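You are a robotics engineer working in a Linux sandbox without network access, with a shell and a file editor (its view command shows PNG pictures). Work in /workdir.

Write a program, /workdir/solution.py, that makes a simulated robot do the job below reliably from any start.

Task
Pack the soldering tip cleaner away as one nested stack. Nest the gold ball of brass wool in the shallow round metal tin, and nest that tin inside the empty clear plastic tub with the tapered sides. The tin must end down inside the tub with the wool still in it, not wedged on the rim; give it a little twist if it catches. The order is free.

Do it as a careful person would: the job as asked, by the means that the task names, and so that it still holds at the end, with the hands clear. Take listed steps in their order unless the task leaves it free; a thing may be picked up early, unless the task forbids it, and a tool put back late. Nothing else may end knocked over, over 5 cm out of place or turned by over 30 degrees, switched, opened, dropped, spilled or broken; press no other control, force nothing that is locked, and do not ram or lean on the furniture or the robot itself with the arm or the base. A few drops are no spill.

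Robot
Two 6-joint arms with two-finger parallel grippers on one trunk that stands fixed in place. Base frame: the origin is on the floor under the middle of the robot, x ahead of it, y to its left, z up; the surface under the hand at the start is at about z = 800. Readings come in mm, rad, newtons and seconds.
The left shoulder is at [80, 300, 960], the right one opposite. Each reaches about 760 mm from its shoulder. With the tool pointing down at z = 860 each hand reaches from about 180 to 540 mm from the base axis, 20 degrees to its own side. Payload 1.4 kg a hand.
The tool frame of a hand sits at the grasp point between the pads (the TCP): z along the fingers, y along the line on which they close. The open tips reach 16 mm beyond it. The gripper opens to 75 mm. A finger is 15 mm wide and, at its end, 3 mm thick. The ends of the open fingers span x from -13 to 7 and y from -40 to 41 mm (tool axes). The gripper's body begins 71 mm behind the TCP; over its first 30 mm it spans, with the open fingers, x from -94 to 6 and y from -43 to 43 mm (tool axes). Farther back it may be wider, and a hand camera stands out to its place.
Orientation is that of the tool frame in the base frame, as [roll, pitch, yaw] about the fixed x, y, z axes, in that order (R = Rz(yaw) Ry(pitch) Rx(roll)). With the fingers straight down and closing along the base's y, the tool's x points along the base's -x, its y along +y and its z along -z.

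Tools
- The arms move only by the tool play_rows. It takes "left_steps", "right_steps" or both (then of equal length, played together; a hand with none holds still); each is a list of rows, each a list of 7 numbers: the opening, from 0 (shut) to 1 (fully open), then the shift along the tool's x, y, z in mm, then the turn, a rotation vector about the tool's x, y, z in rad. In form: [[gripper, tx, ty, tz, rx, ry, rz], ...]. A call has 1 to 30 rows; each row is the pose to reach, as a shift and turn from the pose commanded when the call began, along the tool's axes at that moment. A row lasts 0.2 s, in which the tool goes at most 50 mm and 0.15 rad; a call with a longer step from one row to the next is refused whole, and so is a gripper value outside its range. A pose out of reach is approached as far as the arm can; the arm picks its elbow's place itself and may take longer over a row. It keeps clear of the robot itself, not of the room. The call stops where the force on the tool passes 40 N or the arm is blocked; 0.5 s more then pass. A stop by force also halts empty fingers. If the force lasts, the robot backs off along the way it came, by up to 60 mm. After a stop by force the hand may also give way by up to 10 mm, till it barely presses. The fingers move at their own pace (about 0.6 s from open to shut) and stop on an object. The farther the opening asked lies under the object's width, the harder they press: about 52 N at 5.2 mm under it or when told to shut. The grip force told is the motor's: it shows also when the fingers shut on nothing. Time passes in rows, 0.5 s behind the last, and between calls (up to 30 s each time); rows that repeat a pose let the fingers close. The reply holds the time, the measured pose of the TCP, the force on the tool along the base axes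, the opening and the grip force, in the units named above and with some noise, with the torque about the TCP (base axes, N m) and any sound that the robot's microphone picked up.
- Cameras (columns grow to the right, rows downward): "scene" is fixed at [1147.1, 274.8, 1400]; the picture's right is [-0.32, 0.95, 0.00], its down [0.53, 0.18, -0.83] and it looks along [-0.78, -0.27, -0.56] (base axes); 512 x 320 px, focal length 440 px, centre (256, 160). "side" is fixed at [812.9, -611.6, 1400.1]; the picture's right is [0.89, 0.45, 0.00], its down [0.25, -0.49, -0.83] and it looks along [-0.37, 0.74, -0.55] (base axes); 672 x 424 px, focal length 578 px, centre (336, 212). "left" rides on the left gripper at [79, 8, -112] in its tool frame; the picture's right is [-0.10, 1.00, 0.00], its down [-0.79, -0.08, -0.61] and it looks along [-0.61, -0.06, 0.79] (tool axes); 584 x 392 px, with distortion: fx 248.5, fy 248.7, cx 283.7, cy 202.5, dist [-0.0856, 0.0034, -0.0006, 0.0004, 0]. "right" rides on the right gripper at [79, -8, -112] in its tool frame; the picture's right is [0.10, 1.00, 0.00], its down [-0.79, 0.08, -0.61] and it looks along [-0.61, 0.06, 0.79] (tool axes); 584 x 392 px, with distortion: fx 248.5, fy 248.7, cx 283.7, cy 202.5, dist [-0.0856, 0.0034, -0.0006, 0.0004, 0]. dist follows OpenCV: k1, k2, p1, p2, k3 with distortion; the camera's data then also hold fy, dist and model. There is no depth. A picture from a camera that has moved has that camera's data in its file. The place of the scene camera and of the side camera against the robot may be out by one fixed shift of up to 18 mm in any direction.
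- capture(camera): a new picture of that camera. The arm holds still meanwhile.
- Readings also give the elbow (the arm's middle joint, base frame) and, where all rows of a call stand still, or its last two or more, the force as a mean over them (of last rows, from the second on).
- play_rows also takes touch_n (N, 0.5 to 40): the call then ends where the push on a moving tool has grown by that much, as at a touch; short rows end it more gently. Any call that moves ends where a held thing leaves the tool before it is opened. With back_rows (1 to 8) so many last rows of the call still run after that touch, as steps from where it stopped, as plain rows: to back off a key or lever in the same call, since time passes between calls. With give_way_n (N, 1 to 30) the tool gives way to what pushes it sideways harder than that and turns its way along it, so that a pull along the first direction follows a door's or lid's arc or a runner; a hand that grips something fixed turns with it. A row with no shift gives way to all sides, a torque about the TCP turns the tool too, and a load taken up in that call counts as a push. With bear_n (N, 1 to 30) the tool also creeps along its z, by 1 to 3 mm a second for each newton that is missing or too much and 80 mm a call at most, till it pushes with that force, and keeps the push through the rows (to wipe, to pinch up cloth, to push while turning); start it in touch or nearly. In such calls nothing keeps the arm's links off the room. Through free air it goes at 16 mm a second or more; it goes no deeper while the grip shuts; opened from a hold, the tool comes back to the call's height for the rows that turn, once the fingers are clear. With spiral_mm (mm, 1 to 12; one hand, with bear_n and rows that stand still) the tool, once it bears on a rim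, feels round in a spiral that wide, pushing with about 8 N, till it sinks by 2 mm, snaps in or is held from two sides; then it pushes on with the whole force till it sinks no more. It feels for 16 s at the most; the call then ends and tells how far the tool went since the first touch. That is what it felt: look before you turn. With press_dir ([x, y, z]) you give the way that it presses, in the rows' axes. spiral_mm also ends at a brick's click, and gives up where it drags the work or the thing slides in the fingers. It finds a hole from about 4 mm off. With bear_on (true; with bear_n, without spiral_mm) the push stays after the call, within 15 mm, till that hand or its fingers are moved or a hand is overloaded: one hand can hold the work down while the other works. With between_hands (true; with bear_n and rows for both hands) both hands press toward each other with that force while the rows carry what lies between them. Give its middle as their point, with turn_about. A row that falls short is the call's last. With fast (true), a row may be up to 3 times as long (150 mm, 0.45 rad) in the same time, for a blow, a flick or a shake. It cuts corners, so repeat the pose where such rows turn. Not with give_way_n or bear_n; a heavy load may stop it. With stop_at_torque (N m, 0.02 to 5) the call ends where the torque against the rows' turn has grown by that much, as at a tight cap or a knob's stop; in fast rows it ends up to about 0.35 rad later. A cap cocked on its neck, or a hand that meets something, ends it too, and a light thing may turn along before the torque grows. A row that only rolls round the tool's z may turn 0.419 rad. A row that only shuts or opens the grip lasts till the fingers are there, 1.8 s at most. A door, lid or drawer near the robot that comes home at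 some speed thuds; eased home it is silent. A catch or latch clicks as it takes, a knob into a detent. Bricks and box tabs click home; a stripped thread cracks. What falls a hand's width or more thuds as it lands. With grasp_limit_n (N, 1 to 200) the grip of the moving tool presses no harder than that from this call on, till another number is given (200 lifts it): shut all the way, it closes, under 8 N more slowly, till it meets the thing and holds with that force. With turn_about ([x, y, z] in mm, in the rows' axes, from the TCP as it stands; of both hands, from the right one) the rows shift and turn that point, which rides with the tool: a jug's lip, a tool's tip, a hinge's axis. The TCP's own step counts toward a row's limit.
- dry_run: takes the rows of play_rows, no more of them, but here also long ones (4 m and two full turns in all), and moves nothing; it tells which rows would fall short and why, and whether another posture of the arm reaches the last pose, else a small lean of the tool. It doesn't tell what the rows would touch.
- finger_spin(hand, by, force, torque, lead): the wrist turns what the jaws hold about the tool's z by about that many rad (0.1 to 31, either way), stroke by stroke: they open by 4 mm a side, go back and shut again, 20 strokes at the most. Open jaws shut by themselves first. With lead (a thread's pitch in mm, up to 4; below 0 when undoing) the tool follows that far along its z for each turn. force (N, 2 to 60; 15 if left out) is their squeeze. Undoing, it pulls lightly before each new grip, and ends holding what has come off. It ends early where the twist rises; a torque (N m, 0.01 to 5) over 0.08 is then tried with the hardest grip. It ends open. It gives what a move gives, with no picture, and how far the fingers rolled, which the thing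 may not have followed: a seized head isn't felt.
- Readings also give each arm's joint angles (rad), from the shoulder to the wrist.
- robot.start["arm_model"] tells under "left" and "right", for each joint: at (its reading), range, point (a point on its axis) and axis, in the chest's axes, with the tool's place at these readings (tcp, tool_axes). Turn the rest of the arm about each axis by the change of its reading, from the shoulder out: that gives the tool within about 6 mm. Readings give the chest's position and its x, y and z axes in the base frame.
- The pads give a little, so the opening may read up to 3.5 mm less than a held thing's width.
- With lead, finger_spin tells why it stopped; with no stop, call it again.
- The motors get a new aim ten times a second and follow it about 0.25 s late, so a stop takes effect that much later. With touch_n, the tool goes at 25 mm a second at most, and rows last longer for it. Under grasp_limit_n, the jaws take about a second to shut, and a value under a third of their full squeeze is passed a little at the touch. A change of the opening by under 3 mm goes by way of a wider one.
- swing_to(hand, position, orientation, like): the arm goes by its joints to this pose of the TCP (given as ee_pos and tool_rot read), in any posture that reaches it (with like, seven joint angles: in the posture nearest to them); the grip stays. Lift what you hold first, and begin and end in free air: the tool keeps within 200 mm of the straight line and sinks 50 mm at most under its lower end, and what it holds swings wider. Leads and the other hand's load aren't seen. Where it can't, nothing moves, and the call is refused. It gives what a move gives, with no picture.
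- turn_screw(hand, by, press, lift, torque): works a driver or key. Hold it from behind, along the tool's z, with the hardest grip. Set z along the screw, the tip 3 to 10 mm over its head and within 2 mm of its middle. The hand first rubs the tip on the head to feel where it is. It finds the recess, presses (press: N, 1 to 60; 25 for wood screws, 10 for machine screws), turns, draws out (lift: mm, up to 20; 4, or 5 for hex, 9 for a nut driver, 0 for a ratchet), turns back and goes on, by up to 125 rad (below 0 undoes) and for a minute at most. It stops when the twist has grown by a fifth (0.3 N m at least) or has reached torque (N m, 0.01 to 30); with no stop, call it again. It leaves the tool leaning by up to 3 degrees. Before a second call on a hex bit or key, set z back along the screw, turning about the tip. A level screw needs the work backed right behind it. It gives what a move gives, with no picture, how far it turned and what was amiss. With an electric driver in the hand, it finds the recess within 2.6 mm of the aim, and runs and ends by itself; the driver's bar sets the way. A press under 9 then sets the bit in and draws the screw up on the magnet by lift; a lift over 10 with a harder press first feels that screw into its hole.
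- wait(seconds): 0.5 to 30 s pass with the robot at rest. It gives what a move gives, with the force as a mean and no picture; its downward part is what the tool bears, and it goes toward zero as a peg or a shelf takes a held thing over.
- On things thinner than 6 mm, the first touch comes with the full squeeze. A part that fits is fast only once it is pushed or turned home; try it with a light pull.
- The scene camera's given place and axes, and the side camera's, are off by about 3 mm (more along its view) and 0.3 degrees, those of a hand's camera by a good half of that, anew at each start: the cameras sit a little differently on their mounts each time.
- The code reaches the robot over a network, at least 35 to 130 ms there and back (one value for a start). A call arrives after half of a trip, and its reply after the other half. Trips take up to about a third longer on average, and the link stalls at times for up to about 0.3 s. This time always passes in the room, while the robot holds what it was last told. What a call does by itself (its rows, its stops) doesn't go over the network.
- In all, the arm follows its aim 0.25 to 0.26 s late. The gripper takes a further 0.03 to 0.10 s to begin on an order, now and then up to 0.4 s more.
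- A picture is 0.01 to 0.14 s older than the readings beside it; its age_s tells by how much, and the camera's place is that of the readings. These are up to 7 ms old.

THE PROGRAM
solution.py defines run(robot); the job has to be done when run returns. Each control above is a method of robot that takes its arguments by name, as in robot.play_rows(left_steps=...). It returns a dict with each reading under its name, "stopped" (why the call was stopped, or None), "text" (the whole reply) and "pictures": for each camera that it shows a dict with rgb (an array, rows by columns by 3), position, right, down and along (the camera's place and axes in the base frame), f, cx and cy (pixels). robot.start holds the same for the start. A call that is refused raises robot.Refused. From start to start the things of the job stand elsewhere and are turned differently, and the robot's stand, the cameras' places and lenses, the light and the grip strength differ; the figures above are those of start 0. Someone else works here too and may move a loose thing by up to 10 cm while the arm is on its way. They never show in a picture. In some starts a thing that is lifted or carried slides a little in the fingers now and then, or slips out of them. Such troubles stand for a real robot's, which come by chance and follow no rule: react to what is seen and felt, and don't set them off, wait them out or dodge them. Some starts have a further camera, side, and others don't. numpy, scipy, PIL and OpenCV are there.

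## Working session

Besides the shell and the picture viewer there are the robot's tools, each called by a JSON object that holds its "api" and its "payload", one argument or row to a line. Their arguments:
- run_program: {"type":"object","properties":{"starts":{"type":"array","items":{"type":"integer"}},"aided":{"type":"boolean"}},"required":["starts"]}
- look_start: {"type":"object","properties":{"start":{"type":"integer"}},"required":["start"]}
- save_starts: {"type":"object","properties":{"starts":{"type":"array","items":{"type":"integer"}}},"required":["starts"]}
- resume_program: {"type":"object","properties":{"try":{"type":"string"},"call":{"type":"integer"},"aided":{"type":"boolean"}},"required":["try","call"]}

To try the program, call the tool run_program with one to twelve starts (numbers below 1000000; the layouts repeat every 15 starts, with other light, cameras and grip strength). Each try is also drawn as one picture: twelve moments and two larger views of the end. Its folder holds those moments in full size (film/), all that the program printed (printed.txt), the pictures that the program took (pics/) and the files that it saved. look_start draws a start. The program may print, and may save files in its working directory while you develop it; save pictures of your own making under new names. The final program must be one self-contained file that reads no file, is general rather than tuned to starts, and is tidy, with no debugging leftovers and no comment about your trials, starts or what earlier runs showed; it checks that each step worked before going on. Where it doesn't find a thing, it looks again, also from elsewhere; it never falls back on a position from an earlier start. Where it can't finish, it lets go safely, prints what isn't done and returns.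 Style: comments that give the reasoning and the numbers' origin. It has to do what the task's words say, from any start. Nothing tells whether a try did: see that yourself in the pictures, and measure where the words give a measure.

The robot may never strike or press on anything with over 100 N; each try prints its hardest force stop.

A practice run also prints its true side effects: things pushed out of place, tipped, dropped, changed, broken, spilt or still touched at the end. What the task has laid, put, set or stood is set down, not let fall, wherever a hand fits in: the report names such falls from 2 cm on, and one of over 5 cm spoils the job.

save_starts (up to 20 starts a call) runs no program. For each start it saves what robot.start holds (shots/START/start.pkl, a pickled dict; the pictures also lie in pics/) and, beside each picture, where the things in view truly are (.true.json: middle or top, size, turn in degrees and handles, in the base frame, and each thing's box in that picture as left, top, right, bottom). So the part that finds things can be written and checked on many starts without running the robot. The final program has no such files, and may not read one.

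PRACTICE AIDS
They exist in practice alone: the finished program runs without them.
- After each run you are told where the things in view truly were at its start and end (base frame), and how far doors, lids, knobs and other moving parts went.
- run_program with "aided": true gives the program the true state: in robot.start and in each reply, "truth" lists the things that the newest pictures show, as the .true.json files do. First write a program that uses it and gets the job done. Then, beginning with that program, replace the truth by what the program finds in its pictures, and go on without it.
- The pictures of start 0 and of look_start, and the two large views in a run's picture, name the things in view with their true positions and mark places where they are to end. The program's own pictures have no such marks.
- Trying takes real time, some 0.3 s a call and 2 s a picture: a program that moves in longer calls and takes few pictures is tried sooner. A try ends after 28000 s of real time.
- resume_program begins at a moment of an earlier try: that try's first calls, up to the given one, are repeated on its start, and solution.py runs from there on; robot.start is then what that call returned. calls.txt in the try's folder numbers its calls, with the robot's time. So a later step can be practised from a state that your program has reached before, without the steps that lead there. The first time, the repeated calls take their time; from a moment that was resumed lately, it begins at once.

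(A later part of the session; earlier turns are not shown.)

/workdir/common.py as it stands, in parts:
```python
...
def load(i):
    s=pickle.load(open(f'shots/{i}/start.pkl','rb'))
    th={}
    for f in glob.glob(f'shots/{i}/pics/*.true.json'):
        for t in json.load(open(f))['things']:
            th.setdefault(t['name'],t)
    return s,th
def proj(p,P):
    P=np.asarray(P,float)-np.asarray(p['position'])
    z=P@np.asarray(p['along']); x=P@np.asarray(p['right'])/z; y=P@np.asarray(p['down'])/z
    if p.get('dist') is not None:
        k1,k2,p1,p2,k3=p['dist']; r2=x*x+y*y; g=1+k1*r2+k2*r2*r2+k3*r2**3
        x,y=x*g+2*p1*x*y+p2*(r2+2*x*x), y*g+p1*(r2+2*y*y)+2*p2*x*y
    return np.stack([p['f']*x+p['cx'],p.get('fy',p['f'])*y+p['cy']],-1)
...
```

View /workdir/v/a.png

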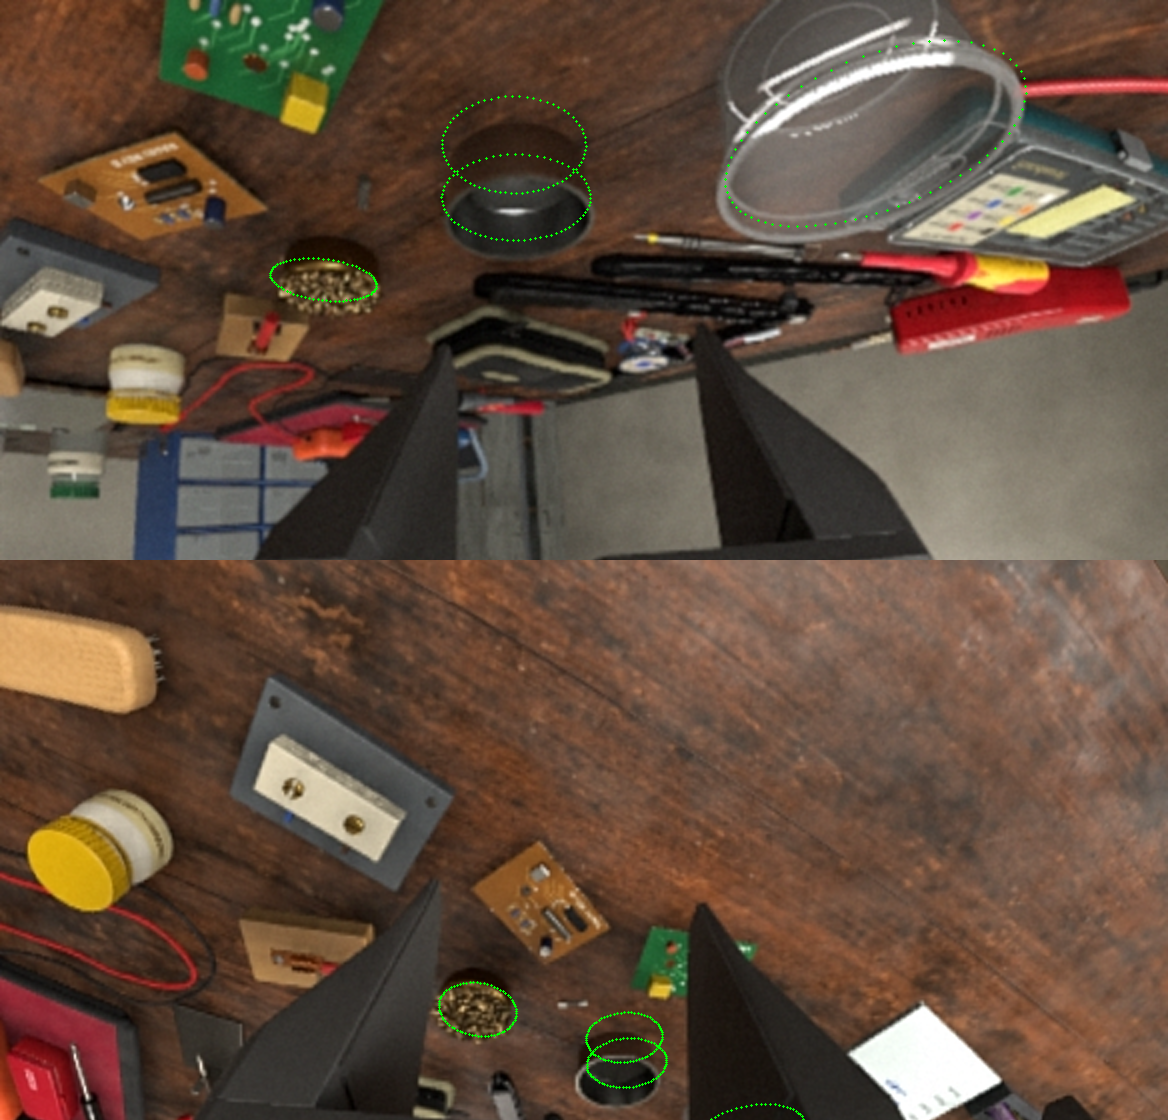

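{"api": "run_program", "payload": {
  "starts": [0]
}}

```text
start 0: the program ran to its end; ended at 17 s after 22 calls; force stops 0; side effects: none; picture: runs/003_start0/film.png
truly, at the start (base frame, mm): brass wool middle [623.0, -120.0, 813.0], turned -136.0 degrees; tip cleaner tin middle [630.0, 0.0, 812.0], turned -90.0 degrees; plastic tub middle [642.0, 123.0, 824.0], turned -137.0 degrees; rechargeable battery middle [508.0, 326.0, 828.0], turned -15.0 degrees; rechargeable battery middle [510.0, 348.0, 828.0], turned -38.0 degrees; cross-head terminal screw middle [523.0, -256.0, 828.0], turned to 0.0 degrees (shut 0.0, open 340.0); rechargeable battery middle [511.0, 369.0, 828.0], turned -61.0 degrees; cleaning brush middle [515.0, -380.0, 817.0], turned -78.0 degrees; stripped wire middle [531.0, -257.0, 817.0], turned -7.0 degrees; rechargeable battery middle [513.0, 391.0, 828.0], turned -84.0 degrees; terminal block middle [525.0, -240.0, 813.0], turned -97.0 degrees; battery rack middle [512.0, 380.0, 808.0], turned -94.0 degrees; slotted terminal screw middle [527.0, -224.0, 828.0], turned to 0.0 degrees (shut 0.0, open 340.0); repair form pad middle [529.0, 226.0, 803.0], turned -97.0 degrees; rechargeable battery middle [514.0, 412.0, 828.0], turned -107.0 degrees; stripped wire middle [535.0, -225.0, 817.0], turned -7.0 degrees
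truly, at the end (base frame, mm): brass wool middle [623.0, -120.0, 813.0], turned -136.0 degrees; tip cleaner tin middle [630.0, 0.0, 812.0], turned -90.0 degrees; plastic tub middle [642.0, 123.0, 824.0], turned -137.0 degrees; lamp driver board middle [525.0, -10.0, 809.0], turned -71.0 degrees; radio board middle [535.0, -115.0, 809.0], turned -114.0 degrees; slotted terminal screw middle [527.0, -224.0, 828.0], turned to 0.0 degrees (shut 0.0, open 340.0); stripped wire middle [535.0, -225.0, 817.0], turned -7.0 degrees; terminal block middle [525.0, -240.0, 813.0], turned -97.0 degrees; cross-head terminal screw middle [523.0, -256.0, 828.0], turned to 0.0 degrees (shut 0.0, open 340.0); sooted glass fuse middle [596.0, -58.0, 803.0], turned -55.0 degrees; stripped wire middle [531.0, -257.0, 817.0], turned -7.0 degrees; repair form pad middle [529.0, 226.0, 803.0], turned -97.0 degrees; stripped cable end middle [631.0, -207.0, 820.0], turned -70.0 degrees; cable lug block middle [640.0, -230.0, 812.0], turned -70.0 degrees; cleaning brush middle [515.0, -380.0, 817.0], turned -78.0 degrees; rechargeable battery middle [508.0, 326.0, 828.0], turned -15.0 degrees
truly, parts that move: cross-head terminal screw turns from 0 (shut) to 340 (open) degrees: 0 at the start, 0 to 0 on the way, 0 at the end; slotted terminal screw turns from 0 (shut) to 340 (open) degrees: 0 at the start, 0 to 0 on the way, 0 at the end
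left t 1.8 err [-0.5 -0.6 -3.1] [ 0.03  0.97 -0.3 ] F [4.4, -0.7, 1.0] None []
right t 3.8 err [ 0.  -1.9 -2.2] [-0.28  0.69 -0.61] F [4.3, 0.5, 0.8] None []
right t 6.0 err [-1.   0.2  4.4] [ 0.28 -0.94 -0.08] F [-4.3, -2.6, -1.8] None []
left t 8.0 err [1.4 0.8 4.3] [-0.27 -1.41 -0.2 ] F [-3.4, 2.4, -0.8] None []
left t 9.4 err [0.6 0.5 0.8] [-0.21  0.22  0.18] F [-5.0, 3.1, -0.8] None []
right t 10.7 err [-1.9  1.7 -8.8] [-0.52  1.11  0.43] F [0.6, 0.9, -2.2] None []
left t 12.1 err [0.6 0.5 0.2] [ 0.32 -0.34  0.06] F [-4.2, 3.5, -0.4] None []
left t 14.1 err [-0.6 -0.6  0.4] [-0.09  0.06 -0.04] F [-3.7, 3.0, -0.3] None []
left t 15.2 err [ 0.5 -1.2 -0.7] [0.09 0.34 0.1 ] F [-1.9, 1.5, -0.2] None []
left t 16.4 err [-0.9  0.3 -5. ] [0.2  0.46 0.11] F [1.9, -0.8, -0.3] None []
```

```bash
cd /workdir; d=$(ls -d runs/*|tail -1); echo $d; python3 -c "
import cv2,glob,numpy as np
fs=sorted(f for f in glob.glob('$d/pics/*.png') if ('right' in f) and '000_' not in f); print(fs)
ims=[cv2.imread(f) for f in fs]
cv2.imwrite('v/a.png',np.vstack([np.hstack(ims[j:j+2]) for j in range(0,6,2)]))"
```

```text
runs/003_start0
['runs/003_start0/pics/006_right.png', 'runs/003_start0/pics/008_right.png', 'runs/003_start0/pics/012_right.png', 'runs/003_start0/pics/015_right.png', 'runs/003_start0/pics/018_right.png', 'runs/003_start0/pics/021_right.png']
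```

View /workdir/v/a.png

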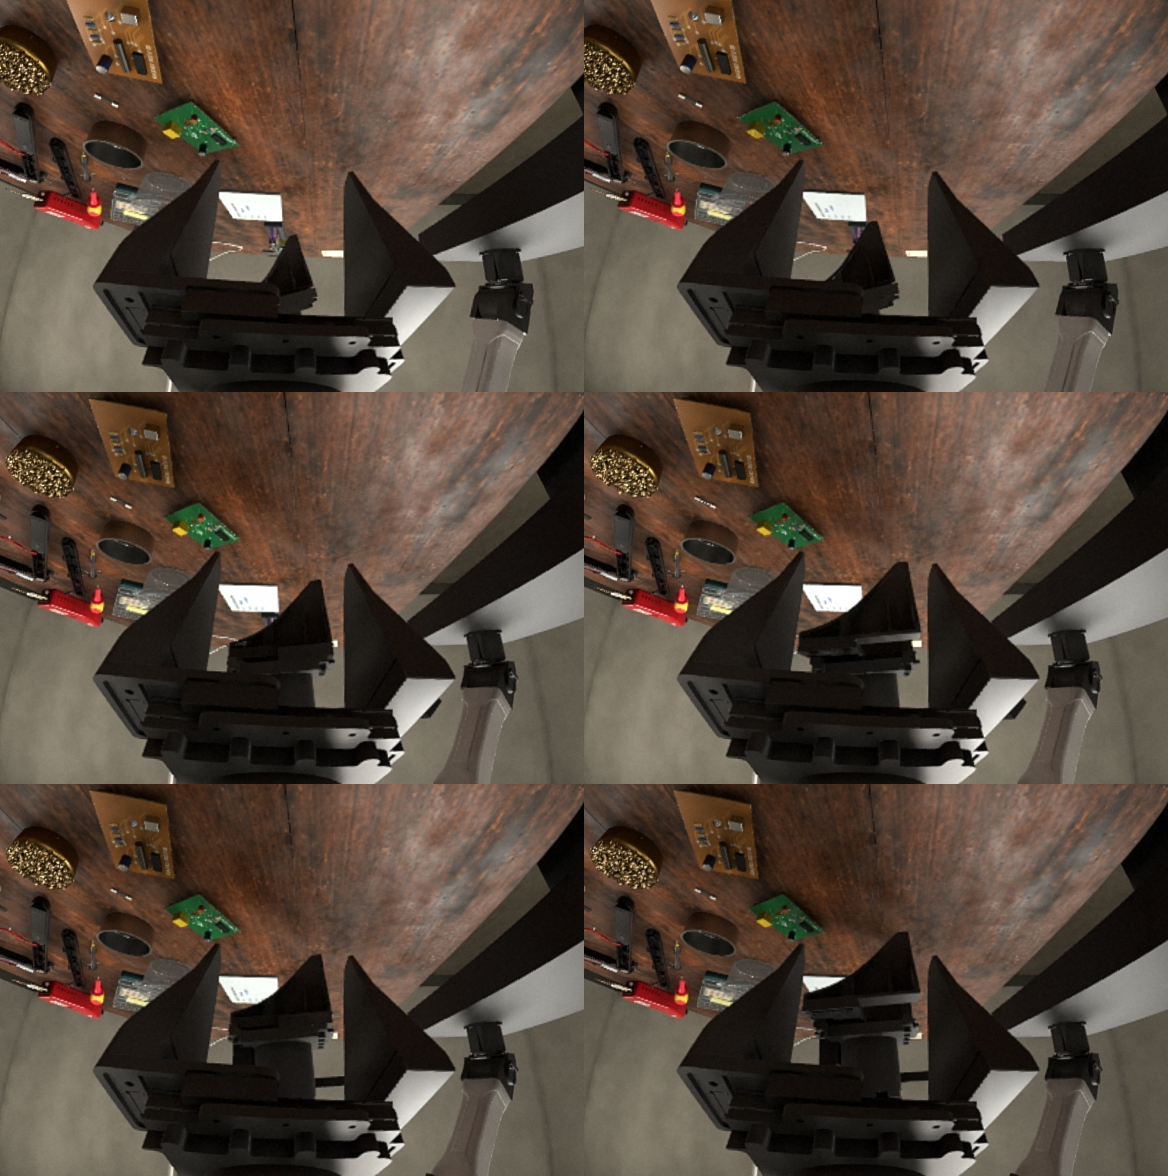

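```bash
cd /workdir; python3 -c "
from common import *; from kin import *
log=pickle.load(open('runs/003_start0/log.pkl','rb'))
for i,r in enumerate(log): print(i,list(r['pictures']), [k for k in r if k not in('pictures','text')])
def tool(pl):
    Rc=np.array([pl['right'],pl['down'],pl['along']]).T
    s=pickle.load(open('shots/0/start.pkl','rb')); p0=s['pictures']['left']; R0=Rot.from_euler('xyz',s['left_tool_rot']).as_matrix()
    Rtc=R0.T@np.array([p0['right'],p0['down'],p0['along']]).T; t=R0.T@(p0['position']-s['left_ee_pos'])
    R=Rc@Rtc.T; return pl['position']-R@t,R
pr=log[8]['pictures']['right']; pl=log[9]['pictures']['left']
p,R=tool(pl); print(p,R)
S=5
X,Z=np.meshgrid(np.arange(-110,30,1/S),np.arange(-110,50,1/S))
P=p+X[...,None]*R[:,0]+Z[...,None]*R[:,2]-37.5*R[:,1]
uv=proj(pr,P).astype(np.float32)
g=lambda im:(255*(im/255.)**0.5).astype(np.uint8)
im=cv2.remap(g(pr['rgb'][:,:,::-1]),uv[...,0],uv[...,1],cv2.INTER_CUBIC)
for x in range(-110,30,10):
  for z in range(-110,50,10): cv2.circle(im,((x+110)*S,(z+110)*S),3 if x==0 and z==0 else 1,(0,255,0),-1)
# own camera, plane x=+7
Y,Z=np.meshgrid(np.arange(-80,80,1/S),np.arange(-110,50,1/S))
P=p+Y[...,None]*R[:,1]+Z[...,None]*R[:,2]+7*R[:,0]
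uv=proj(pl,P).astype(np.float32)
im2=cv2.remap(g(pl['rgb'][:,:,::-1]),uv[...,0],uv[...,1],cv2.INTER_CUBIC)
for x in range(-80,80,10):
  for z in range(-110,50,10): cv2.circle(im2,((x+80)*S,(z+110)*S),3 if x==0 and z==0 else 1,(0,255,0),-1)
cv2.imwrite('v/a.png',np.hstack([im,im2]))
"
```

```text
0 ['right'] ['stopped', 'taken']
1 ['right'] ['stopped', 'taken']
2 ['right'] ['stopped', 'taken']
3 ['left'] ['stopped', 'taken']
4 ['right'] ['stopped', 'taken']
5 ['left'] ['stopped', 'taken']
6 ['right'] ['stopped', 'taken']
7 ['left'] ['stopped', 'taken']
8 ['right'] ['stopped', 'taken']
9 ['left'] ['stopped', 'taken']
10 ['side'] ['stopped', 'taken']
11 ['scene'] ['stopped', 'taken']
[399.11392826  30.15152907 845.18332421] [[-9.95572481e-01 -1.05675872e-03  9.25743349e-02]
 [-5.76775363e-04  1.00004877e+00  3.63922990e-03]
 [-9.26039888e-02  3.62133155e-03 -9.95735446e-01]]
```

View /workdir/v/a.png

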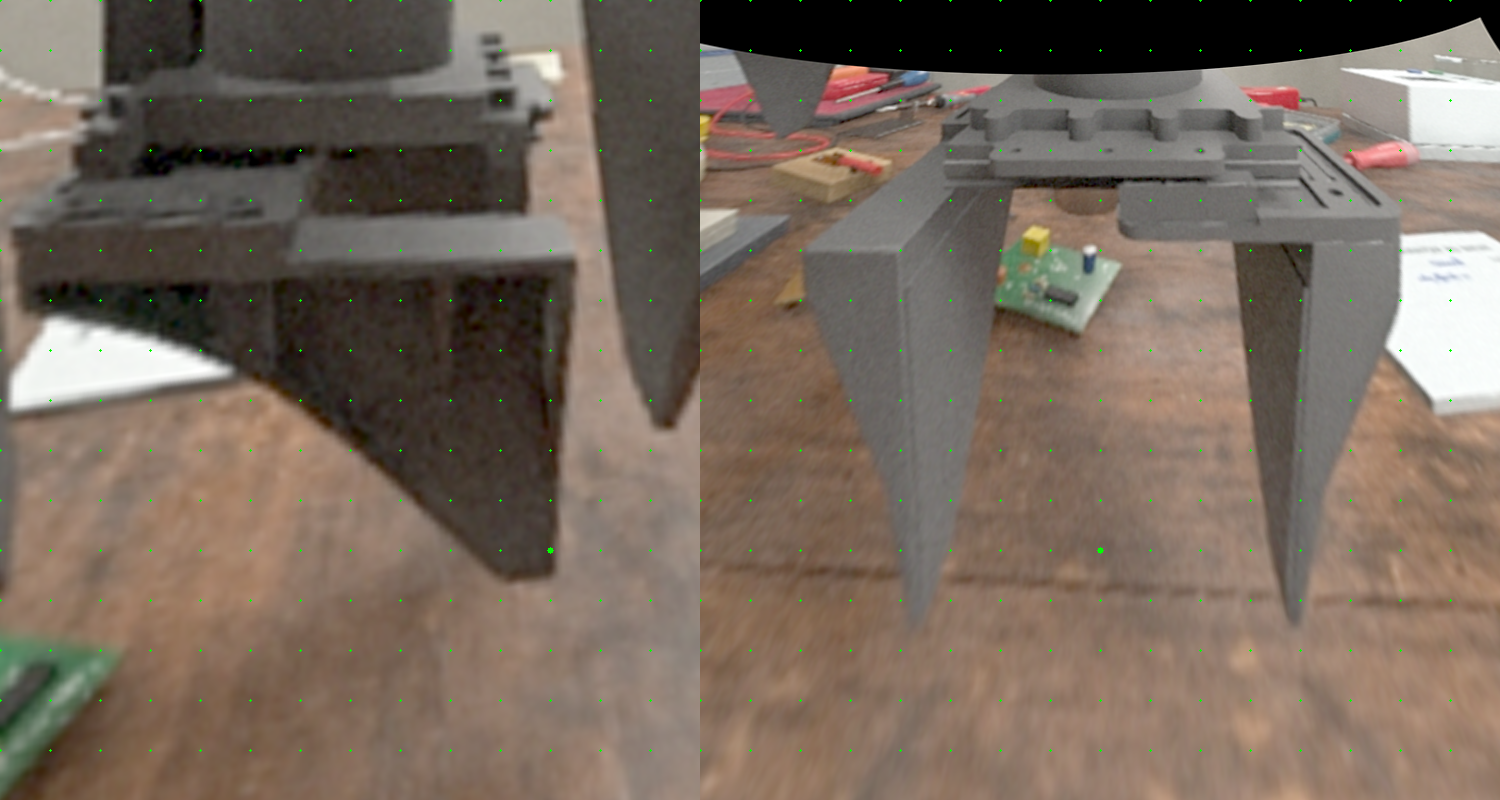

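```bash
cd /workdir; cat > exp_base.py <<'E'
import numpy as np, pickle
from scipy.spatial.transform import Rotation as Rot
def toolR(az,tilt,roll=0):
    return (Rot.from_euler('z',az)*Rot.from_euler('y',-tilt)*Rot.from_euler('xyz',[np.pi,0,np.pi])*Rot.from_euler('z',roll)).as_matrix()
AX={'left':np.array([60,300.]),'right':np.array([60,-300.])}
def az(h,p):
    d=np.array(p[:2])-AX[h]; return np.arctan2(d[1],d[0])
class B:
    def __init__(s,robot):
        s.r=robot; s.last=robot.start; s.log=[]; s.grip={'left':1,'right':1}; s.th={}; s.note(robot.start)
    def note(s,r):
        t=r.get('truth') or []
        if isinstance(t,dict): t=t['things']
        for x in t: s.th[x['name']]=x
    def T(s,n): return np.array(s.th[{'w':'brass wool','t':'tip cleaner tin','u':'plastic tub'}[n]]['centre'],float)
    def ts(s):
        return ' '.join(f"{n[-4:]}{s.th[n]['centre']}/{s.th[n]['tilt']}" for n in('brass wool','tip cleaner tin','plastic tub') if n in s.th)
    def pose(s,h):
        return np.array(s.last[h+'_ee_pos']),Rot.from_euler('xyz',s.last[h+'_tool_rot']).as_matrix()
    def rel(s,h,d,w=(0,0,0),g=None,step=30,hold=1,tag='',**kw):
        if g is not None: s.grip[h]=g
        p0,R0=s.pose(h); d0=np.array(d,float); d=R0.T@d0; w=R0.T@np.array(w,float)
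        n=int(max(1,np.ceil(np.linalg.norm(d)/step),np.ceil(np.linalg.norm(w)/0.12)))
        rows=[[s.grip[h],*(d*k/n),*(w*k/n)] for k in range(1,n+1)]
        rows+= [rows[-1]]*hold
        s.last=s.r.play_rows(**{h+'_steps':[list(map(float,r)) for r in rows]},**kw); s.note(s.last)
        p1,R1=s.pose(h)
        s.log.append(('move',h,d0,w,{k:v for k,v in s.last.items() if k!='truth'},{k:dict(v) for k,v in s.th.items()}))
        if tag: print(tag,h[0],'cmd',d0.round(1),'got',(p1-p0).round(1),'at',p1,'F',s.last[h+'_force'],'w',s.last[h+'_gripper_width'],s.last[h+'_grasp_force'],s.last['stopped'] or '',s.ts(),s.last.get('sound',''))
    def move(s,h,p,R,**kw):
        p0,R0=s.pose(h); s.rel(h,np.array(p)-p0,Rot.from_matrix(R@R0.T).as_rotvec(),**kw)
    def goto(s,h,p,R,tol=0.8,**kw):
        for i in range(5):
            s.move(h,p,R,**{k:v for k,v in kw.items() if k!='tag'})
            if np.linalg.norm(s.pose(h)[0]-p)<tol: break
        if kw.get('tag'): print(kw['tag'],i,'err',(s.pose(h)[0]-p).round(1),s.ts())
    def cap(s,c,tag=''):
        r=s.r.capture(camera=c); s.note(r); s.log.append(('pic',c,tag,r['pictures'][c],{k:v for k,v in s.last.items() if k not in('truth','pictures')},{k:dict(v) for k,v in s.th.items()})); return r
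    def save(s): pickle.dump(s.log,open('log.pkl','wb'))
E
cat exp_base.py > solution.py; cat >> solution.py <<'E'
def run(robot):
  b=B(robot)
  try:
    w,t,u=b.T('w'),b.T('t'),b.T('u'); th=np.radians(42); h='right'
    R=toolR(az(h,w),th); a=az(h,w); f=np.array([np.cos(a),np.sin(a),0]); Z=np.array([0,0,1.])
    tip=np.array([2,0,16.])
    g=np.array([w[0],w[1],814.])+f*3-R@tip
    b.move(h,g-f*60+Z*90,R); b.cap(h,'w90')
    b.goto(h,g-f*20+Z*60,R); b.cap(h,'w60')
    b.goto(h,g+Z*30,R); b.cap(h,'w30')
    b.goto(h,g,R,step=10,tag='at wool'); b.cap(h,'w0'); b.cap('side')
    b.rel(h,[0,0,0],g=0,grasp_limit_n=10,tag='grip10'); b.cap(h,'g10')
    b.rel(h,[0,0,0],g=0,grasp_limit_n=200,tag='grip200'); b.cap(h,'g200')
    b.rel(h,[0,0,0],g=0,grasp_limit_n=20,tag='grip20')
    b.rel(h,Z*45,tag='lift'); b.cap(h,'lift')
    R=toolR(az(h,t),th)
    b.move(h,b.pose(h)[0]+(t-w)*[1,1,0],R,tag='carry'); b.cap(h,'carry')
    for i in range(4):
        b.rel(h,t+Z*32-b.T('w'),tag='al'); 
    b.cap(h,'above'); b.cap('side')
    for i in range(8):
        b.rel(h,(t-b.T('w'))*[1,1,0]-Z*3,tag='down')
    b.cap(h,'in'); b.cap('side')
    b.rel(h,[0,0,0],g=0.85,tag='open'); b.cap(h,'open')
    b.rel(h,Z*50,tag='up'); b.cap(h,'up')
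  finally: b.save()
E
```

```text
(no output)
```

{"api": "run_program", "payload": {
  "starts": [0],
  "aided": true
}}

```text
start 0: the program ran to its end; ended at 37 s after 45 calls; force stops 0; side effects: none; picture: runs/004_start0/film.png
truly, at the start (base frame, mm): brass wool middle [623.0, -120.0, 813.0], turned -136.0 degrees; tip cleaner tin middle [630.0, 0.0, 812.0], turned -90.0 degrees; plastic tub middle [642.0, 123.0, 824.0], turned -137.0 degrees; rechargeable battery middle [508.0, 326.0, 828.0], turned -15.0 degrees; rechargeable battery middle [510.0, 348.0, 828.0], turned -38.0 degrees; cross-head terminal screw middle [523.0, -256.0, 828.0], turned to 0.0 degrees (shut 0.0, open 340.0); rechargeable battery middle [511.0, 369.0, 828.0], turned -61.0 degrees; cleaning brush middle [515.0, -380.0, 817.0], turned -78.0 degrees; stripped wire middle [531.0, -257.0, 817.0], turned -7.0 degrees; rechargeable battery middle [513.0, 391.0, 828.0], turned -84.0 degrees; terminal block middle [525.0, -240.0, 813.0], turned -97.0 degrees; battery rack middle [512.0, 380.0, 808.0], turned -94.0 degrees; slotted terminal screw middle [527.0, -224.0, 828.0], turned to 0.0 degrees (shut 0.0, open 340.0); repair form pad middle [529.0, 226.0, 803.0], turned -97.0 degrees; rechargeable battery middle [514.0, 412.0, 828.0], turned -107.0 degrees; stripped wire middle [535.0, -225.0, 817.0], turned -7.0 degrees
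truly, at the end (base frame, mm): brass wool middle [680.0, -146.0, 813.0], turned -138.0 degrees; tip cleaner tin middle [630.0, 0.0, 812.0], turned -90.0 degrees; plastic tub middle [642.0, 123.0, 824.0], turned -137.0 degrees; rechargeable battery middle [508.0, 326.0, 828.0], turned -15.0 degrees; lamp driver board middle [525.0, -10.0, 809.0], turned -71.0 degrees; rechargeable battery middle [510.0, 348.0, 828.0], turned -38.0 degrees; repair form pad middle [529.0, 226.0, 803.0], turned -97.0 degrees; rechargeable battery middle [511.0, 369.0, 828.0], turned -61.0 degrees; rechargeable battery middle [513.0, 391.0, 828.0], turned -84.0 degrees; battery rack middle [512.0, 380.0, 808.0], turned -94.0 degrees; rechargeable battery middle [514.0, 412.0, 828.0], turned -107.0 degrees; sooted glass fuse middle [596.0, -58.0, 803.0], turned -55.0 degrees; rechargeable battery middle [516.0, 434.0, 828.0], turned -130.0 degrees; precision screwdriver middle [744.0, 59.0, 805.0], turned -134.0 degrees; radio board middle [535.0, -115.0, 809.0], turned -114.0 degrees; hair straightener middle [787.0, 11.0, 808.0], turned -142.0 degrees
truly, parts that move: cross-head terminal screw turns from 0 (shut) to 340 (open) degrees: 0 at the start, 0 to 0 on the way, 0 at the end; slotted terminal screw turns from 0 (shut) to 340 (open) degrees: 0 at the start, 0 to 0 on the way, 0 at the end; pouch zip slides from 0 (shut) to 110 (open) mm: 0 at the start, 0 to 0 on the way, 0 at the end
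3.0]/0  tin[630.0, 0.0, 812.0]/0  tub[642.0, 123.0, 824.0]/0 
al r cmd [-50. 146.  31.] got [ -6.5  -2.7 -25.3] at [581.9  83.9 862.1] F [-0.3, -0.4, -2.3] w 0.0 39.9  wool[680.0, -146.0, 813.0]/0  tin[630.0, 0.0, 812.0]/0  tub[642.0, 123.0, 824.0]/0 
al r cmd [-50. 146.  31.] got [ 3.1  9.6 27.7] at [585.   93.5 889.8] F [0.8, -0.1, 1.0] w 0.0 40.0  wool[680.0, -146.0, 813.0]/0  tin[630.0, 0.0, 812.0]/0  tub[642.0, 123.0, 824.0]/0 
al r cmd [-50. 146.  31.] got [-4.2  2.7 -4.5] at [580.8  96.2 885.3] F [0.5, -1.2, 0.5] w 0.0 39.7  wool[680.0, -146.0, 813.0]/0  tin[630.0, 0.0, 812.0]/0  tub[642.0, 123.0, 824.0]/0 
down r cmd [-50. 146.  -3.] got [-1.2  9.6 14.9] at [579.6 105.8 900.2] F [-3.1, -3.9, 1.5] w 0.0 40.0  wool[680.0, -146.0, 813.0]/0  tin[630.0, 0.0, 812.0]/0  tub[642.0, 123.0, 824.0]/0 
down r cmd [-50. 146.  -3.] got [ -5.9   0.  -17.6] at [573.7 105.8 882.6] F [-3.5, -3.5, -0.1] w 0.0 40.0  wool[680.0, -146.0, 813.0]/0  tin[630.0, 0.0, 812.0]/0  tub[642.0, 123.0, 824.0]/0 
down r cmd [-50. 146.  -3.] got [-2.6  3.4  0.7] at [571.1 109.2 883.3] F [1.2, -0.9, 0.5] w 0.0 40.3  wool[680.0, -146.0, 813.0]/0  tin[630.0, 0.0, 812.0]/0  tub[642.0, 123.0, 824.0]/0 
down r cmd [-50. 146.  -3.] got [-4.1  1.3 -7.6] at [567.  110.5 875.7] F [-0.6, -1.4, -0.9] w 0.0 40.5  wool[680.0, -146.0, 813.0]/0  tin[630.0, 0.0, 812.0]/0  tub[642.0, 123.0, 824.0]/0 
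down r cmd [-50. 146.  -3.] got [-1.4  3.1 -2.4] at [565.6 113.6 873.3] F [0.9, -1.2, -2.3] w 0.0 39.9  wool[680.0, -146.0, 813.0]/0  tin[630.0, 0.0, 812.0]/0  tub[642.0, 123.0, 824.0]/0 
down r cmd [-50. 146.  -3.] got [-2.8  1.1 -3.1] at [562.8 114.7 870.2] F [-2.8, -0.8, -1.5] w 0.0 39.5  wool[680.0, -146.0, 813.0]/0  tin[630.0, 0.0, 812.0]/0  tub[642.0, 123.0, 824.0]/0 
down r cmd [-50. 146.  -3.] got [-1.   2.   0.1] at [561.8 116.7 870.3] F [-0.3, -0.3, -1.8] w 0.0 40.0  wool[680.0, -146.0, 813.0]/0  tin[630.0, 0.0, 812.0]/0  tub[642.0, 123.0, 824.0]/0 
down r cmd [-50. 146.  -3.] got [ -7.1  -1.6 -23. ] at [554.7 115.1 847.3] F [0.9, -1.4, -5.9] w 0.0 39.9  wool[680.0, -146.0, 813.0]/0  tin[630.0, 0.0, 812.0]/0  tub[642.0, 123.0, 824.0]/0 
open r cmd [0. 0. 0.] got [ 7.6  7.3 36.7] at [562.3 122.4 884. ] F [-3.0, -2.6, 0.3] w 63.6 0.0  wool[680.0, -146.0, 813.0]/0  tin[630.0, 0.0, 812.0]/0  tub[642.0, 123.0, 824.0]/0 
up r cmd [ 0.  0. 50.] got [ 0.4 -0.1 18.7] at [562.7 122.3 902.7] F [-5.0, -3.7, 0.5] w 63.6 0.1  wool[680.0, -146.0, 813.0]/0  tin[630.0, 0.0, 812.0]/0  tub[642.0, 123.0, 824.0]/0
```

```bash
cd /workdir; python3 -c "
import pickle
L=pickle.load(open('runs/004_start0/log.pkl','rb'))
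for e in L[:14]:
    print(e[0],e[4]['time'],e[4]['right_ee_pos'],e[5]['brass wool']['centre'],e[4]['stopped'])
"
cat exp_base.py > solution.py; cat >> solution.py <<'E'
def run(robot):
  b=B(robot)
  try:
    w,t,u=b.T('w'),b.T('t'),b.T('u'); th=np.radians(43); h='right'
    Z=np.array([0,0,1.]); tip=np.array([2,0,16.])
    for back,up in ((60,90),(20,60),(20,60),(0,30),(0,0)):
        w=b.T('w'); a=az(h,w); R=toolR(a,th); f=np.array([np.cos(a),np.sin(a),0]); 
        g=np.array([w[0],w[1],814.])+f*3-R@tip
        b.goto(h,g-f*back+Z*up,R,step=30 if up>30 else 10); b.cap(h,'w%d'%up)
    b.cap('side')
    b.rel(h,[0,0,0],g=0,grasp_limit_n=10,tag='grip10'); b.cap(h,'g10')
    b.rel(h,[0,0,0],g=0,grasp_limit_n=200,tag='grip200'); b.cap(h,'g200')
    b.rel(h,[0,0,0],g=0,grasp_limit_n=20,tag='grip20')
    b.rel(h,Z*45,tag='lift'); b.cap(h,'lift')
    R=toolR(az(h,t),th)
    b.move(h,b.pose(h)[0]+(t-w)*[1,1,0],R,tag='carry'); b.cap(h,'carry')
    for i in range(3):
        b.rel(h,np.clip(b.T('t')+Z*32-b.T('w'),-30,30),tag='al'); 
    b.cap(h,'above'); b.cap('side')
    for i in range(6):
        b.rel(h,np.clip(b.T('t')-b.T('w'),-5,5)*[1,1,0]-Z*4,tag='down')
    b.cap(h,'in'); b.cap('side')
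    b.rel(h,[0,0,0],g=0.85,tag='open'); b.cap(h,'open')
    b.rel(h,Z*50,tag='up'); b.cap(h,'up')
  finally: b.save()
E
python3 - <<'E'
s=open('/workdir/exp_base.py').read()
s=s.replace("""f"{n[-4:]}{s.th[n]['centre']}/{s.th[n]['tilt']}\"""","""f"{n[-3:]}{'%d,%d,%d'%tuple(s.th[n]['centre'])}/{s.th[n]['tilt']}\"""")
s=s.replace("'at',p1,","")
open('/workdir/exp_base.py','w').write(s)
t=open('/workdir/solution.py').read()
open('/workdir/solution.py','w').write(s+t[t.index('def run'):])
E
```

```text
move 2.4 [556.8, -141.6, 919.6] [623.0, -120.0, 813.0] None
pic 2.4 [556.8, -141.6, 919.6] [623.0, -120.0, 813.0] None
move 3.7 [599.3, -128.3, 888.7] [680.0, -146.0, 813.0] None
move 4.6 [599.7, -127.9, 889.0] [680.0, -146.0, 813.0] None
move 5.6 [598.3, -127.7, 886.7] [680.0, -146.0, 813.0] None
pic 5.6 [598.3, -127.7, 886.7] [680.0, -146.0, 813.0] None
move 6.9 [615.0, -122.2, 856.5] [680.0, -146.0, 813.0] None
move 7.9 [617.6, -121.7, 857.3] [680.0, -146.0, 813.0] None
pic 7.9 [617.6, -121.7, 857.3] [680.0, -146.0, 813.0] None
move 9.6 [620.3, -120.9, 832.1] [680.0, -146.0, 813.0] None
move 10.6 [618.7, -121.2, 828.4] [680.0, -146.0, 813.0] None
move 11.6 [618.8, -121.4, 828.2] [680.0, -146.0, 813.0] None
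move 12.5 [618.3, -121.1, 828.1] [680.0, -146.0, 813.0] None
move 13.5 [618.5, -121.1, 828.2] [680.0, -146.0, 813.0] None
```

{"api": "run_program", "payload": {
  "starts": [0],
  "aided": true
}}

```text
start 0: the program ran to its end; ended at 48 s after 56 calls; force stops 0; side effects: none; picture: runs/005_start0/film.png
truly, at the start (base frame, mm): brass wool middle [623.0, -120.0, 813.0], turned -136.0 degrees; tip cleaner tin middle [630.0, 0.0, 812.0], turned -90.0 degrees; plastic tub middle [642.0, 123.0, 824.0], turned -137.0 degrees; rechargeable battery middle [508.0, 326.0, 828.0], turned -15.0 degrees; rechargeable battery middle [510.0, 348.0, 828.0], turned -38.0 degrees; cross-head terminal screw middle [523.0, -256.0, 828.0], turned to 0.0 degrees (shut 0.0, open 340.0); rechargeable battery middle [511.0, 369.0, 828.0], turned -61.0 degrees; cleaning brush middle [515.0, -380.0, 817.0], turned -78.0 degrees; stripped wire middle [531.0, -257.0, 817.0], turned -7.0 degrees; rechargeable battery middle [513.0, 391.0, 828.0], turned -84.0 degrees; terminal block middle [525.0, -240.0, 813.0], turned -97.0 degrees; battery rack middle [512.0, 380.0, 808.0], turned -94.0 degrees; slotted terminal screw middle [527.0, -224.0, 828.0], turned to 0.0 degrees (shut 0.0, open 340.0); repair form pad middle [529.0, 226.0, 803.0], turned -97.0 degrees; rechargeable battery middle [514.0, 412.0, 828.0], turned -107.0 degrees; stripped wire middle [535.0, -225.0, 817.0], turned -7.0 degrees
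truly, at the end (base frame, mm): brass wool middle [617.0, 59.0, 817.0], turned -126.0 degrees; tip cleaner tin middle [617.0, 59.0, 812.0], turned -97.0 degrees; plastic tub middle [642.0, 125.0, 824.0], turned -138.0 degrees; lamp driver board middle [525.0, -10.0, 809.0], turned -71.0 degrees; sooted glass fuse middle [596.0, -58.0, 803.0], turned -55.0 degrees; rechargeable battery middle [508.0, 326.0, 828.0], turned -15.0 degrees; rechargeable battery middle [510.0, 348.0, 828.0], turned -38.0 degrees; rechargeable battery middle [511.0, 369.0, 828.0], turned -61.0 degrees; rechargeable battery middle [513.0, 391.0, 828.0], turned -84.0 degrees; battery rack middle [512.0, 380.0, 808.0], turned -94.0 degrees; precision screwdriver middle [744.0, 59.0, 805.0], turned -134.0 degrees; radio board middle [535.0, -115.0, 809.0], turned -114.0 degrees; repair form pad middle [529.0, 226.0, 803.0], turned -97.0 degrees; rechargeable battery middle [514.0, 412.0, 828.0], turned -107.0 degrees; rechargeable battery middle [516.0, 434.0, 828.0], turned -130.0 degrees; hair straightener middle [788.0, 12.0, 808.0], turned -143.0 degrees
truly, parts that move: cross-head terminal screw turns from 0 (shut) to 340 (open) degrees: 0 at the start, 0 to 0 on the way, 0 at the end; slotted terminal screw turns from 0 (shut) to 340 (open) degrees: 0 at the start, 0 to 0 on the way, 0 at the end; pouch zip slides from 0 (shut) to 110 (open) mm: 0 at the start, 0 to 0 on the way, 0 at the end; tool pouch lid turns from 0 (shut) to 160 (open) degrees: -0 at the start, -0 to -0 on the way, -0 at the end
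grip10 r cmd [0. 0. 0.] got [ 0.4  2.  -0.8] F [3.8, 1.4, 2.4] w 49.8 7.1  ool696,-119,813/0 tin630,0,812/0 tub642,123,824/0 
grip200 r cmd [0. 0. 0.] got [1.3 0.2 0.3] F [7.6, 1.4, 2.5] w 48.9 49.1  ool698,-118,813/1 tin630,0,812/0 tub642,123,824/0 
grip20 r cmd [0. 0. 0.] got [-0.3  0.1 -0.1] F [-0.2, -0.6, 2.1] w 49.2 22.4  ool698,-118,813/1 tin630,0,812/0 tub642,123,824/0 
lift r cmd [ 0.  0. 45.] got [-3.7 -1.2 33.1] F [-20.2, -4.5, 6.0] w 49.5 22.6  ool671,-127,815/5 tin630,0,812/0 tub642,123,824/0 
carry r cmd [-66. 119.   0.] got [-69.8 112.8 -18.1] F [13.1, 7.0, -1.5] w 49.2 22.5  ool642,-3,855/6 tin614,43,812/0 tub642,123,824/0 
al r cmd [-30.  30. -17.] got [-15.4  37.4   9.8] F [11.4, 6.5, 3.6] w 49.2 22.5  ool617,28,840/7 tin613,50,812/0 tub642,123,824/0 
al r cmd [-4. 22.  4.] got [-8.7 19.   2.1] F [-7.7, -6.7, -0.2] w 49.2 21.8  ool607,46,840/5 tin613,51,812/0 tub642,123,824/0 
al r cmd [6. 5. 4.] got [4.8 3.5 0.2] F [-8.2, -6.5, -1.4] w 49.2 22.6  ool611,49,840/5 tin613,51,812/0 tub642,123,824/0 
down r cmd [ 2.  2. -4.] got [ 2.9  3.1 -0.4] F [-7.9, -6.8, -1.3] w 49.2 22.4  ool614,51,840/5 tin613,51,812/0 tub642,123,824/0 
down r cmd [-1.  0. -4.] got [ 0.1  0.4 -0.7] F [1.0, 0.6, 0.7] w 49.2 21.0  ool614,52,839/5 tin613,51,812/0 tub642,123,824/0 
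down r cmd [-1. -1. -4.] got [ 1.8  1.5 -0.3] F [6.6, 4.6, 4.0] w 49.2 21.8  ool616,54,839/6 tin616,53,813/0 tub642,123,824/0 
down r cmd [ 0. -1. -4.] got [ 1.9  1.4 -0.3] F [7.8, 4.0, 4.4] w 49.2 22.5  ool618,55,839/7 tin618,54,813/0 tub642,123,824/0 
down r cmd [ 0. -1. -4.] got [0.8 0.3 0.2] F [6.8, 3.7, 4.1] w 49.2 22.1  ool619,56,839/7 tin619,55,812/0 tub642,123,824/0 
down r cmd [ 0. -1. -4.] got [ 0.  -0.3 -0.3] F [6.3, 4.0, 5.4] w 49.2 22.4  ool619,56,839/8 tin619,55,813/0 tub642,123,824/0 
open r cmd [0. 0. 0.] got [ 0.8 -1.   0.2] F [-4.8, -4.2, 1.8] w 63.3 0.0  ool618,59,817/0 tin617,59,813/0 tub642,125,824/0 
up r cmd [ 0.  0. 50.] got [-6.9 -4.5 28.1] F [-12.8, -8.7, -1.0] w 63.3 0.0  ool617,59,817/0 tin617,59,812/0 tub642,125,824/0
```

```bash
cd /workdir; python3 -c "
import pickle,numpy as np,cv2
L=pickle.load(open('runs/005_start0/log.pkl','rb'))
ims=[]
for e in L:
    r=e[4]
    if e[0]=='pic':
        print('   pic',e[2],e[5]['brass wool']['centre'])
        if e[1]=='right': 
            im=cv2.rotate(e[3]['rgb'][:,:,::-1],cv2.ROTATE_180).copy(); cv2.putText(im,e[2],(5,25),0,1,(0,255,255),2); ims.append(im)
    elif 12<r['time']<41: print(r['time'],r['right_ee_pos'],r['right_joint angles'][1:5:1],e[5]['brass wool']['centre'],[v[-40:] for k,v in r.items() if 'reach' in k])
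print(len(ims))
ims=[ims[i] for i in (2,3,4,6,7,8,9,10,12)]
cv2.imwrite('v/a.png',np.vstack([np.hstack(ims[j:j+3]) for j in range(0,9,3)]))
"
```

```text
   pic w90 [623.0, -120.0, 813.0]
   pic w60 [696.0, -119.0, 813.0]
13.0 [673.7, -125.4, 894.1] [1.072, 0.0, 0.693, 0.614] [696.0, -119.0, 813.0] []
14.0 [670.7, -126.1, 883.4] [1.079, 0.0, 0.71, 0.611] [696.0, -119.0, 813.0] []
15.0 [669.7, -126.8, 879.9] [1.079, 0.0, 0.721, 0.606] [696.0, -119.0, 813.0] []
16.0 [669.1, -126.5, 881.7] [1.073, 0.0, 0.726, 0.606] [696.0, -119.0, 813.0] []
   pic w60 [696.0, -119.0, 813.0]
17.8 [696.3, -119.6, 882.3] [1.234, 0.0, 0.443, 0.663] [696.0, -119.0, 813.0] []
19.2 [684.8, -122.6, 840.9] [1.283, 0.0, 0.466, 0.677] [696.0, -119.0, 813.0] []
20.4 [688.5, -121.6, 851.7] [1.276, 0.0, 0.449, 0.677] [696.0, -119.0, 813.0] []
21.4 [689.4, -121.3, 853.6] [1.285, 0.0, 0.424, 0.689] [696.0, -119.0, 813.0] []
22.4 [686.7, -121.7, 847.5] [1.285, 0.0, 0.44, 0.688] [696.0, -119.0, 813.0] []
   pic w30 [696.0, -119.0, 813.0]
23.9 [695.6, -119.2, 841.5] [1.25, 0.0, 0.562, 0.55] [696.0, -119.0, 813.0] []
25.0 [690.9, -120.4, 830.5] [1.237, 0.0, 0.62, 0.52] [696.0, -119.0, 813.0] []
26.0 [690.5, -120.1, 835.7] [1.239, 0.0, 0.593, 0.546] [696.0, -119.0, 813.0] []
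27.0 [689.8, -120.7, 829.9] [1.253, 0.0, 0.585, 0.553] [696.0, -119.0, 813.0] []
28.0 [690.1, -120.8, 829.8] [1.257, 0.0, 0.579, 0.555] [696.0, -119.0, 813.0] []
   pic w0 [696.0, -119.0, 813.0]
   pic  [696.0, -119.0, 813.0]
30.9 [690.5, -118.8, 829.0] [1.253, 0.0, 0.592, 0.539] [696.0, -119.0, 813.0] []
   pic g10 [696.0, -119.0, 813.0]
32.0 [691.8, -118.6, 829.3] [1.25, 0.0, 0.604, 0.522] [698.0, -118.0, 813.0] []
   pic g200 [698.0, -118.0, 813.0]
33.0 [691.5, -118.5, 829.2] [1.246, 0.0, 0.609, 0.518] [698.0, -118.0, 813.0] []
34.2 [687.8, -119.7, 862.3] [1.304, 0.0, 0.347, 0.75] [671.0, -127.0, 815.0] []
   pic lift [670.0, -127.0, 813.0]
36.2 [618.0, -6.9, 844.2] [1.117, 0.0, 0.773, 0.55] [642.0, -3.0, 855.0] []
   pic carry [645.0, -2.0, 861.0]
37.5 [602.6, 30.5, 854.0] [1.042, 0.0, 0.918, 0.4] [617.0, 28.0, 840.0] []
38.5 [593.9, 49.5, 856.1] [1.075, 0.0, 0.84, 0.461] [607.0, 46.0, 840.0] []
39.4 [598.7, 53.0, 856.3] [1.133, 0.0, 0.721, 0.532] [611.0, 49.0, 840.0] []
   pic above [611.0, 49.0, 840.0]
   pic  [611.0, 49.0, 840.0]
40.6 [601.6, 56.1, 855.9] [1.154, 0.0, 0.686, 0.536] [614.0, 51.0, 840.0] []
   pic in [619.0, 56.0, 839.0]
   pic  [619.0, 56.0, 839.0]
   pic open [618.0, 59.0, 817.0]
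   pic up [617.0, 59.0, 817.0]
13
```

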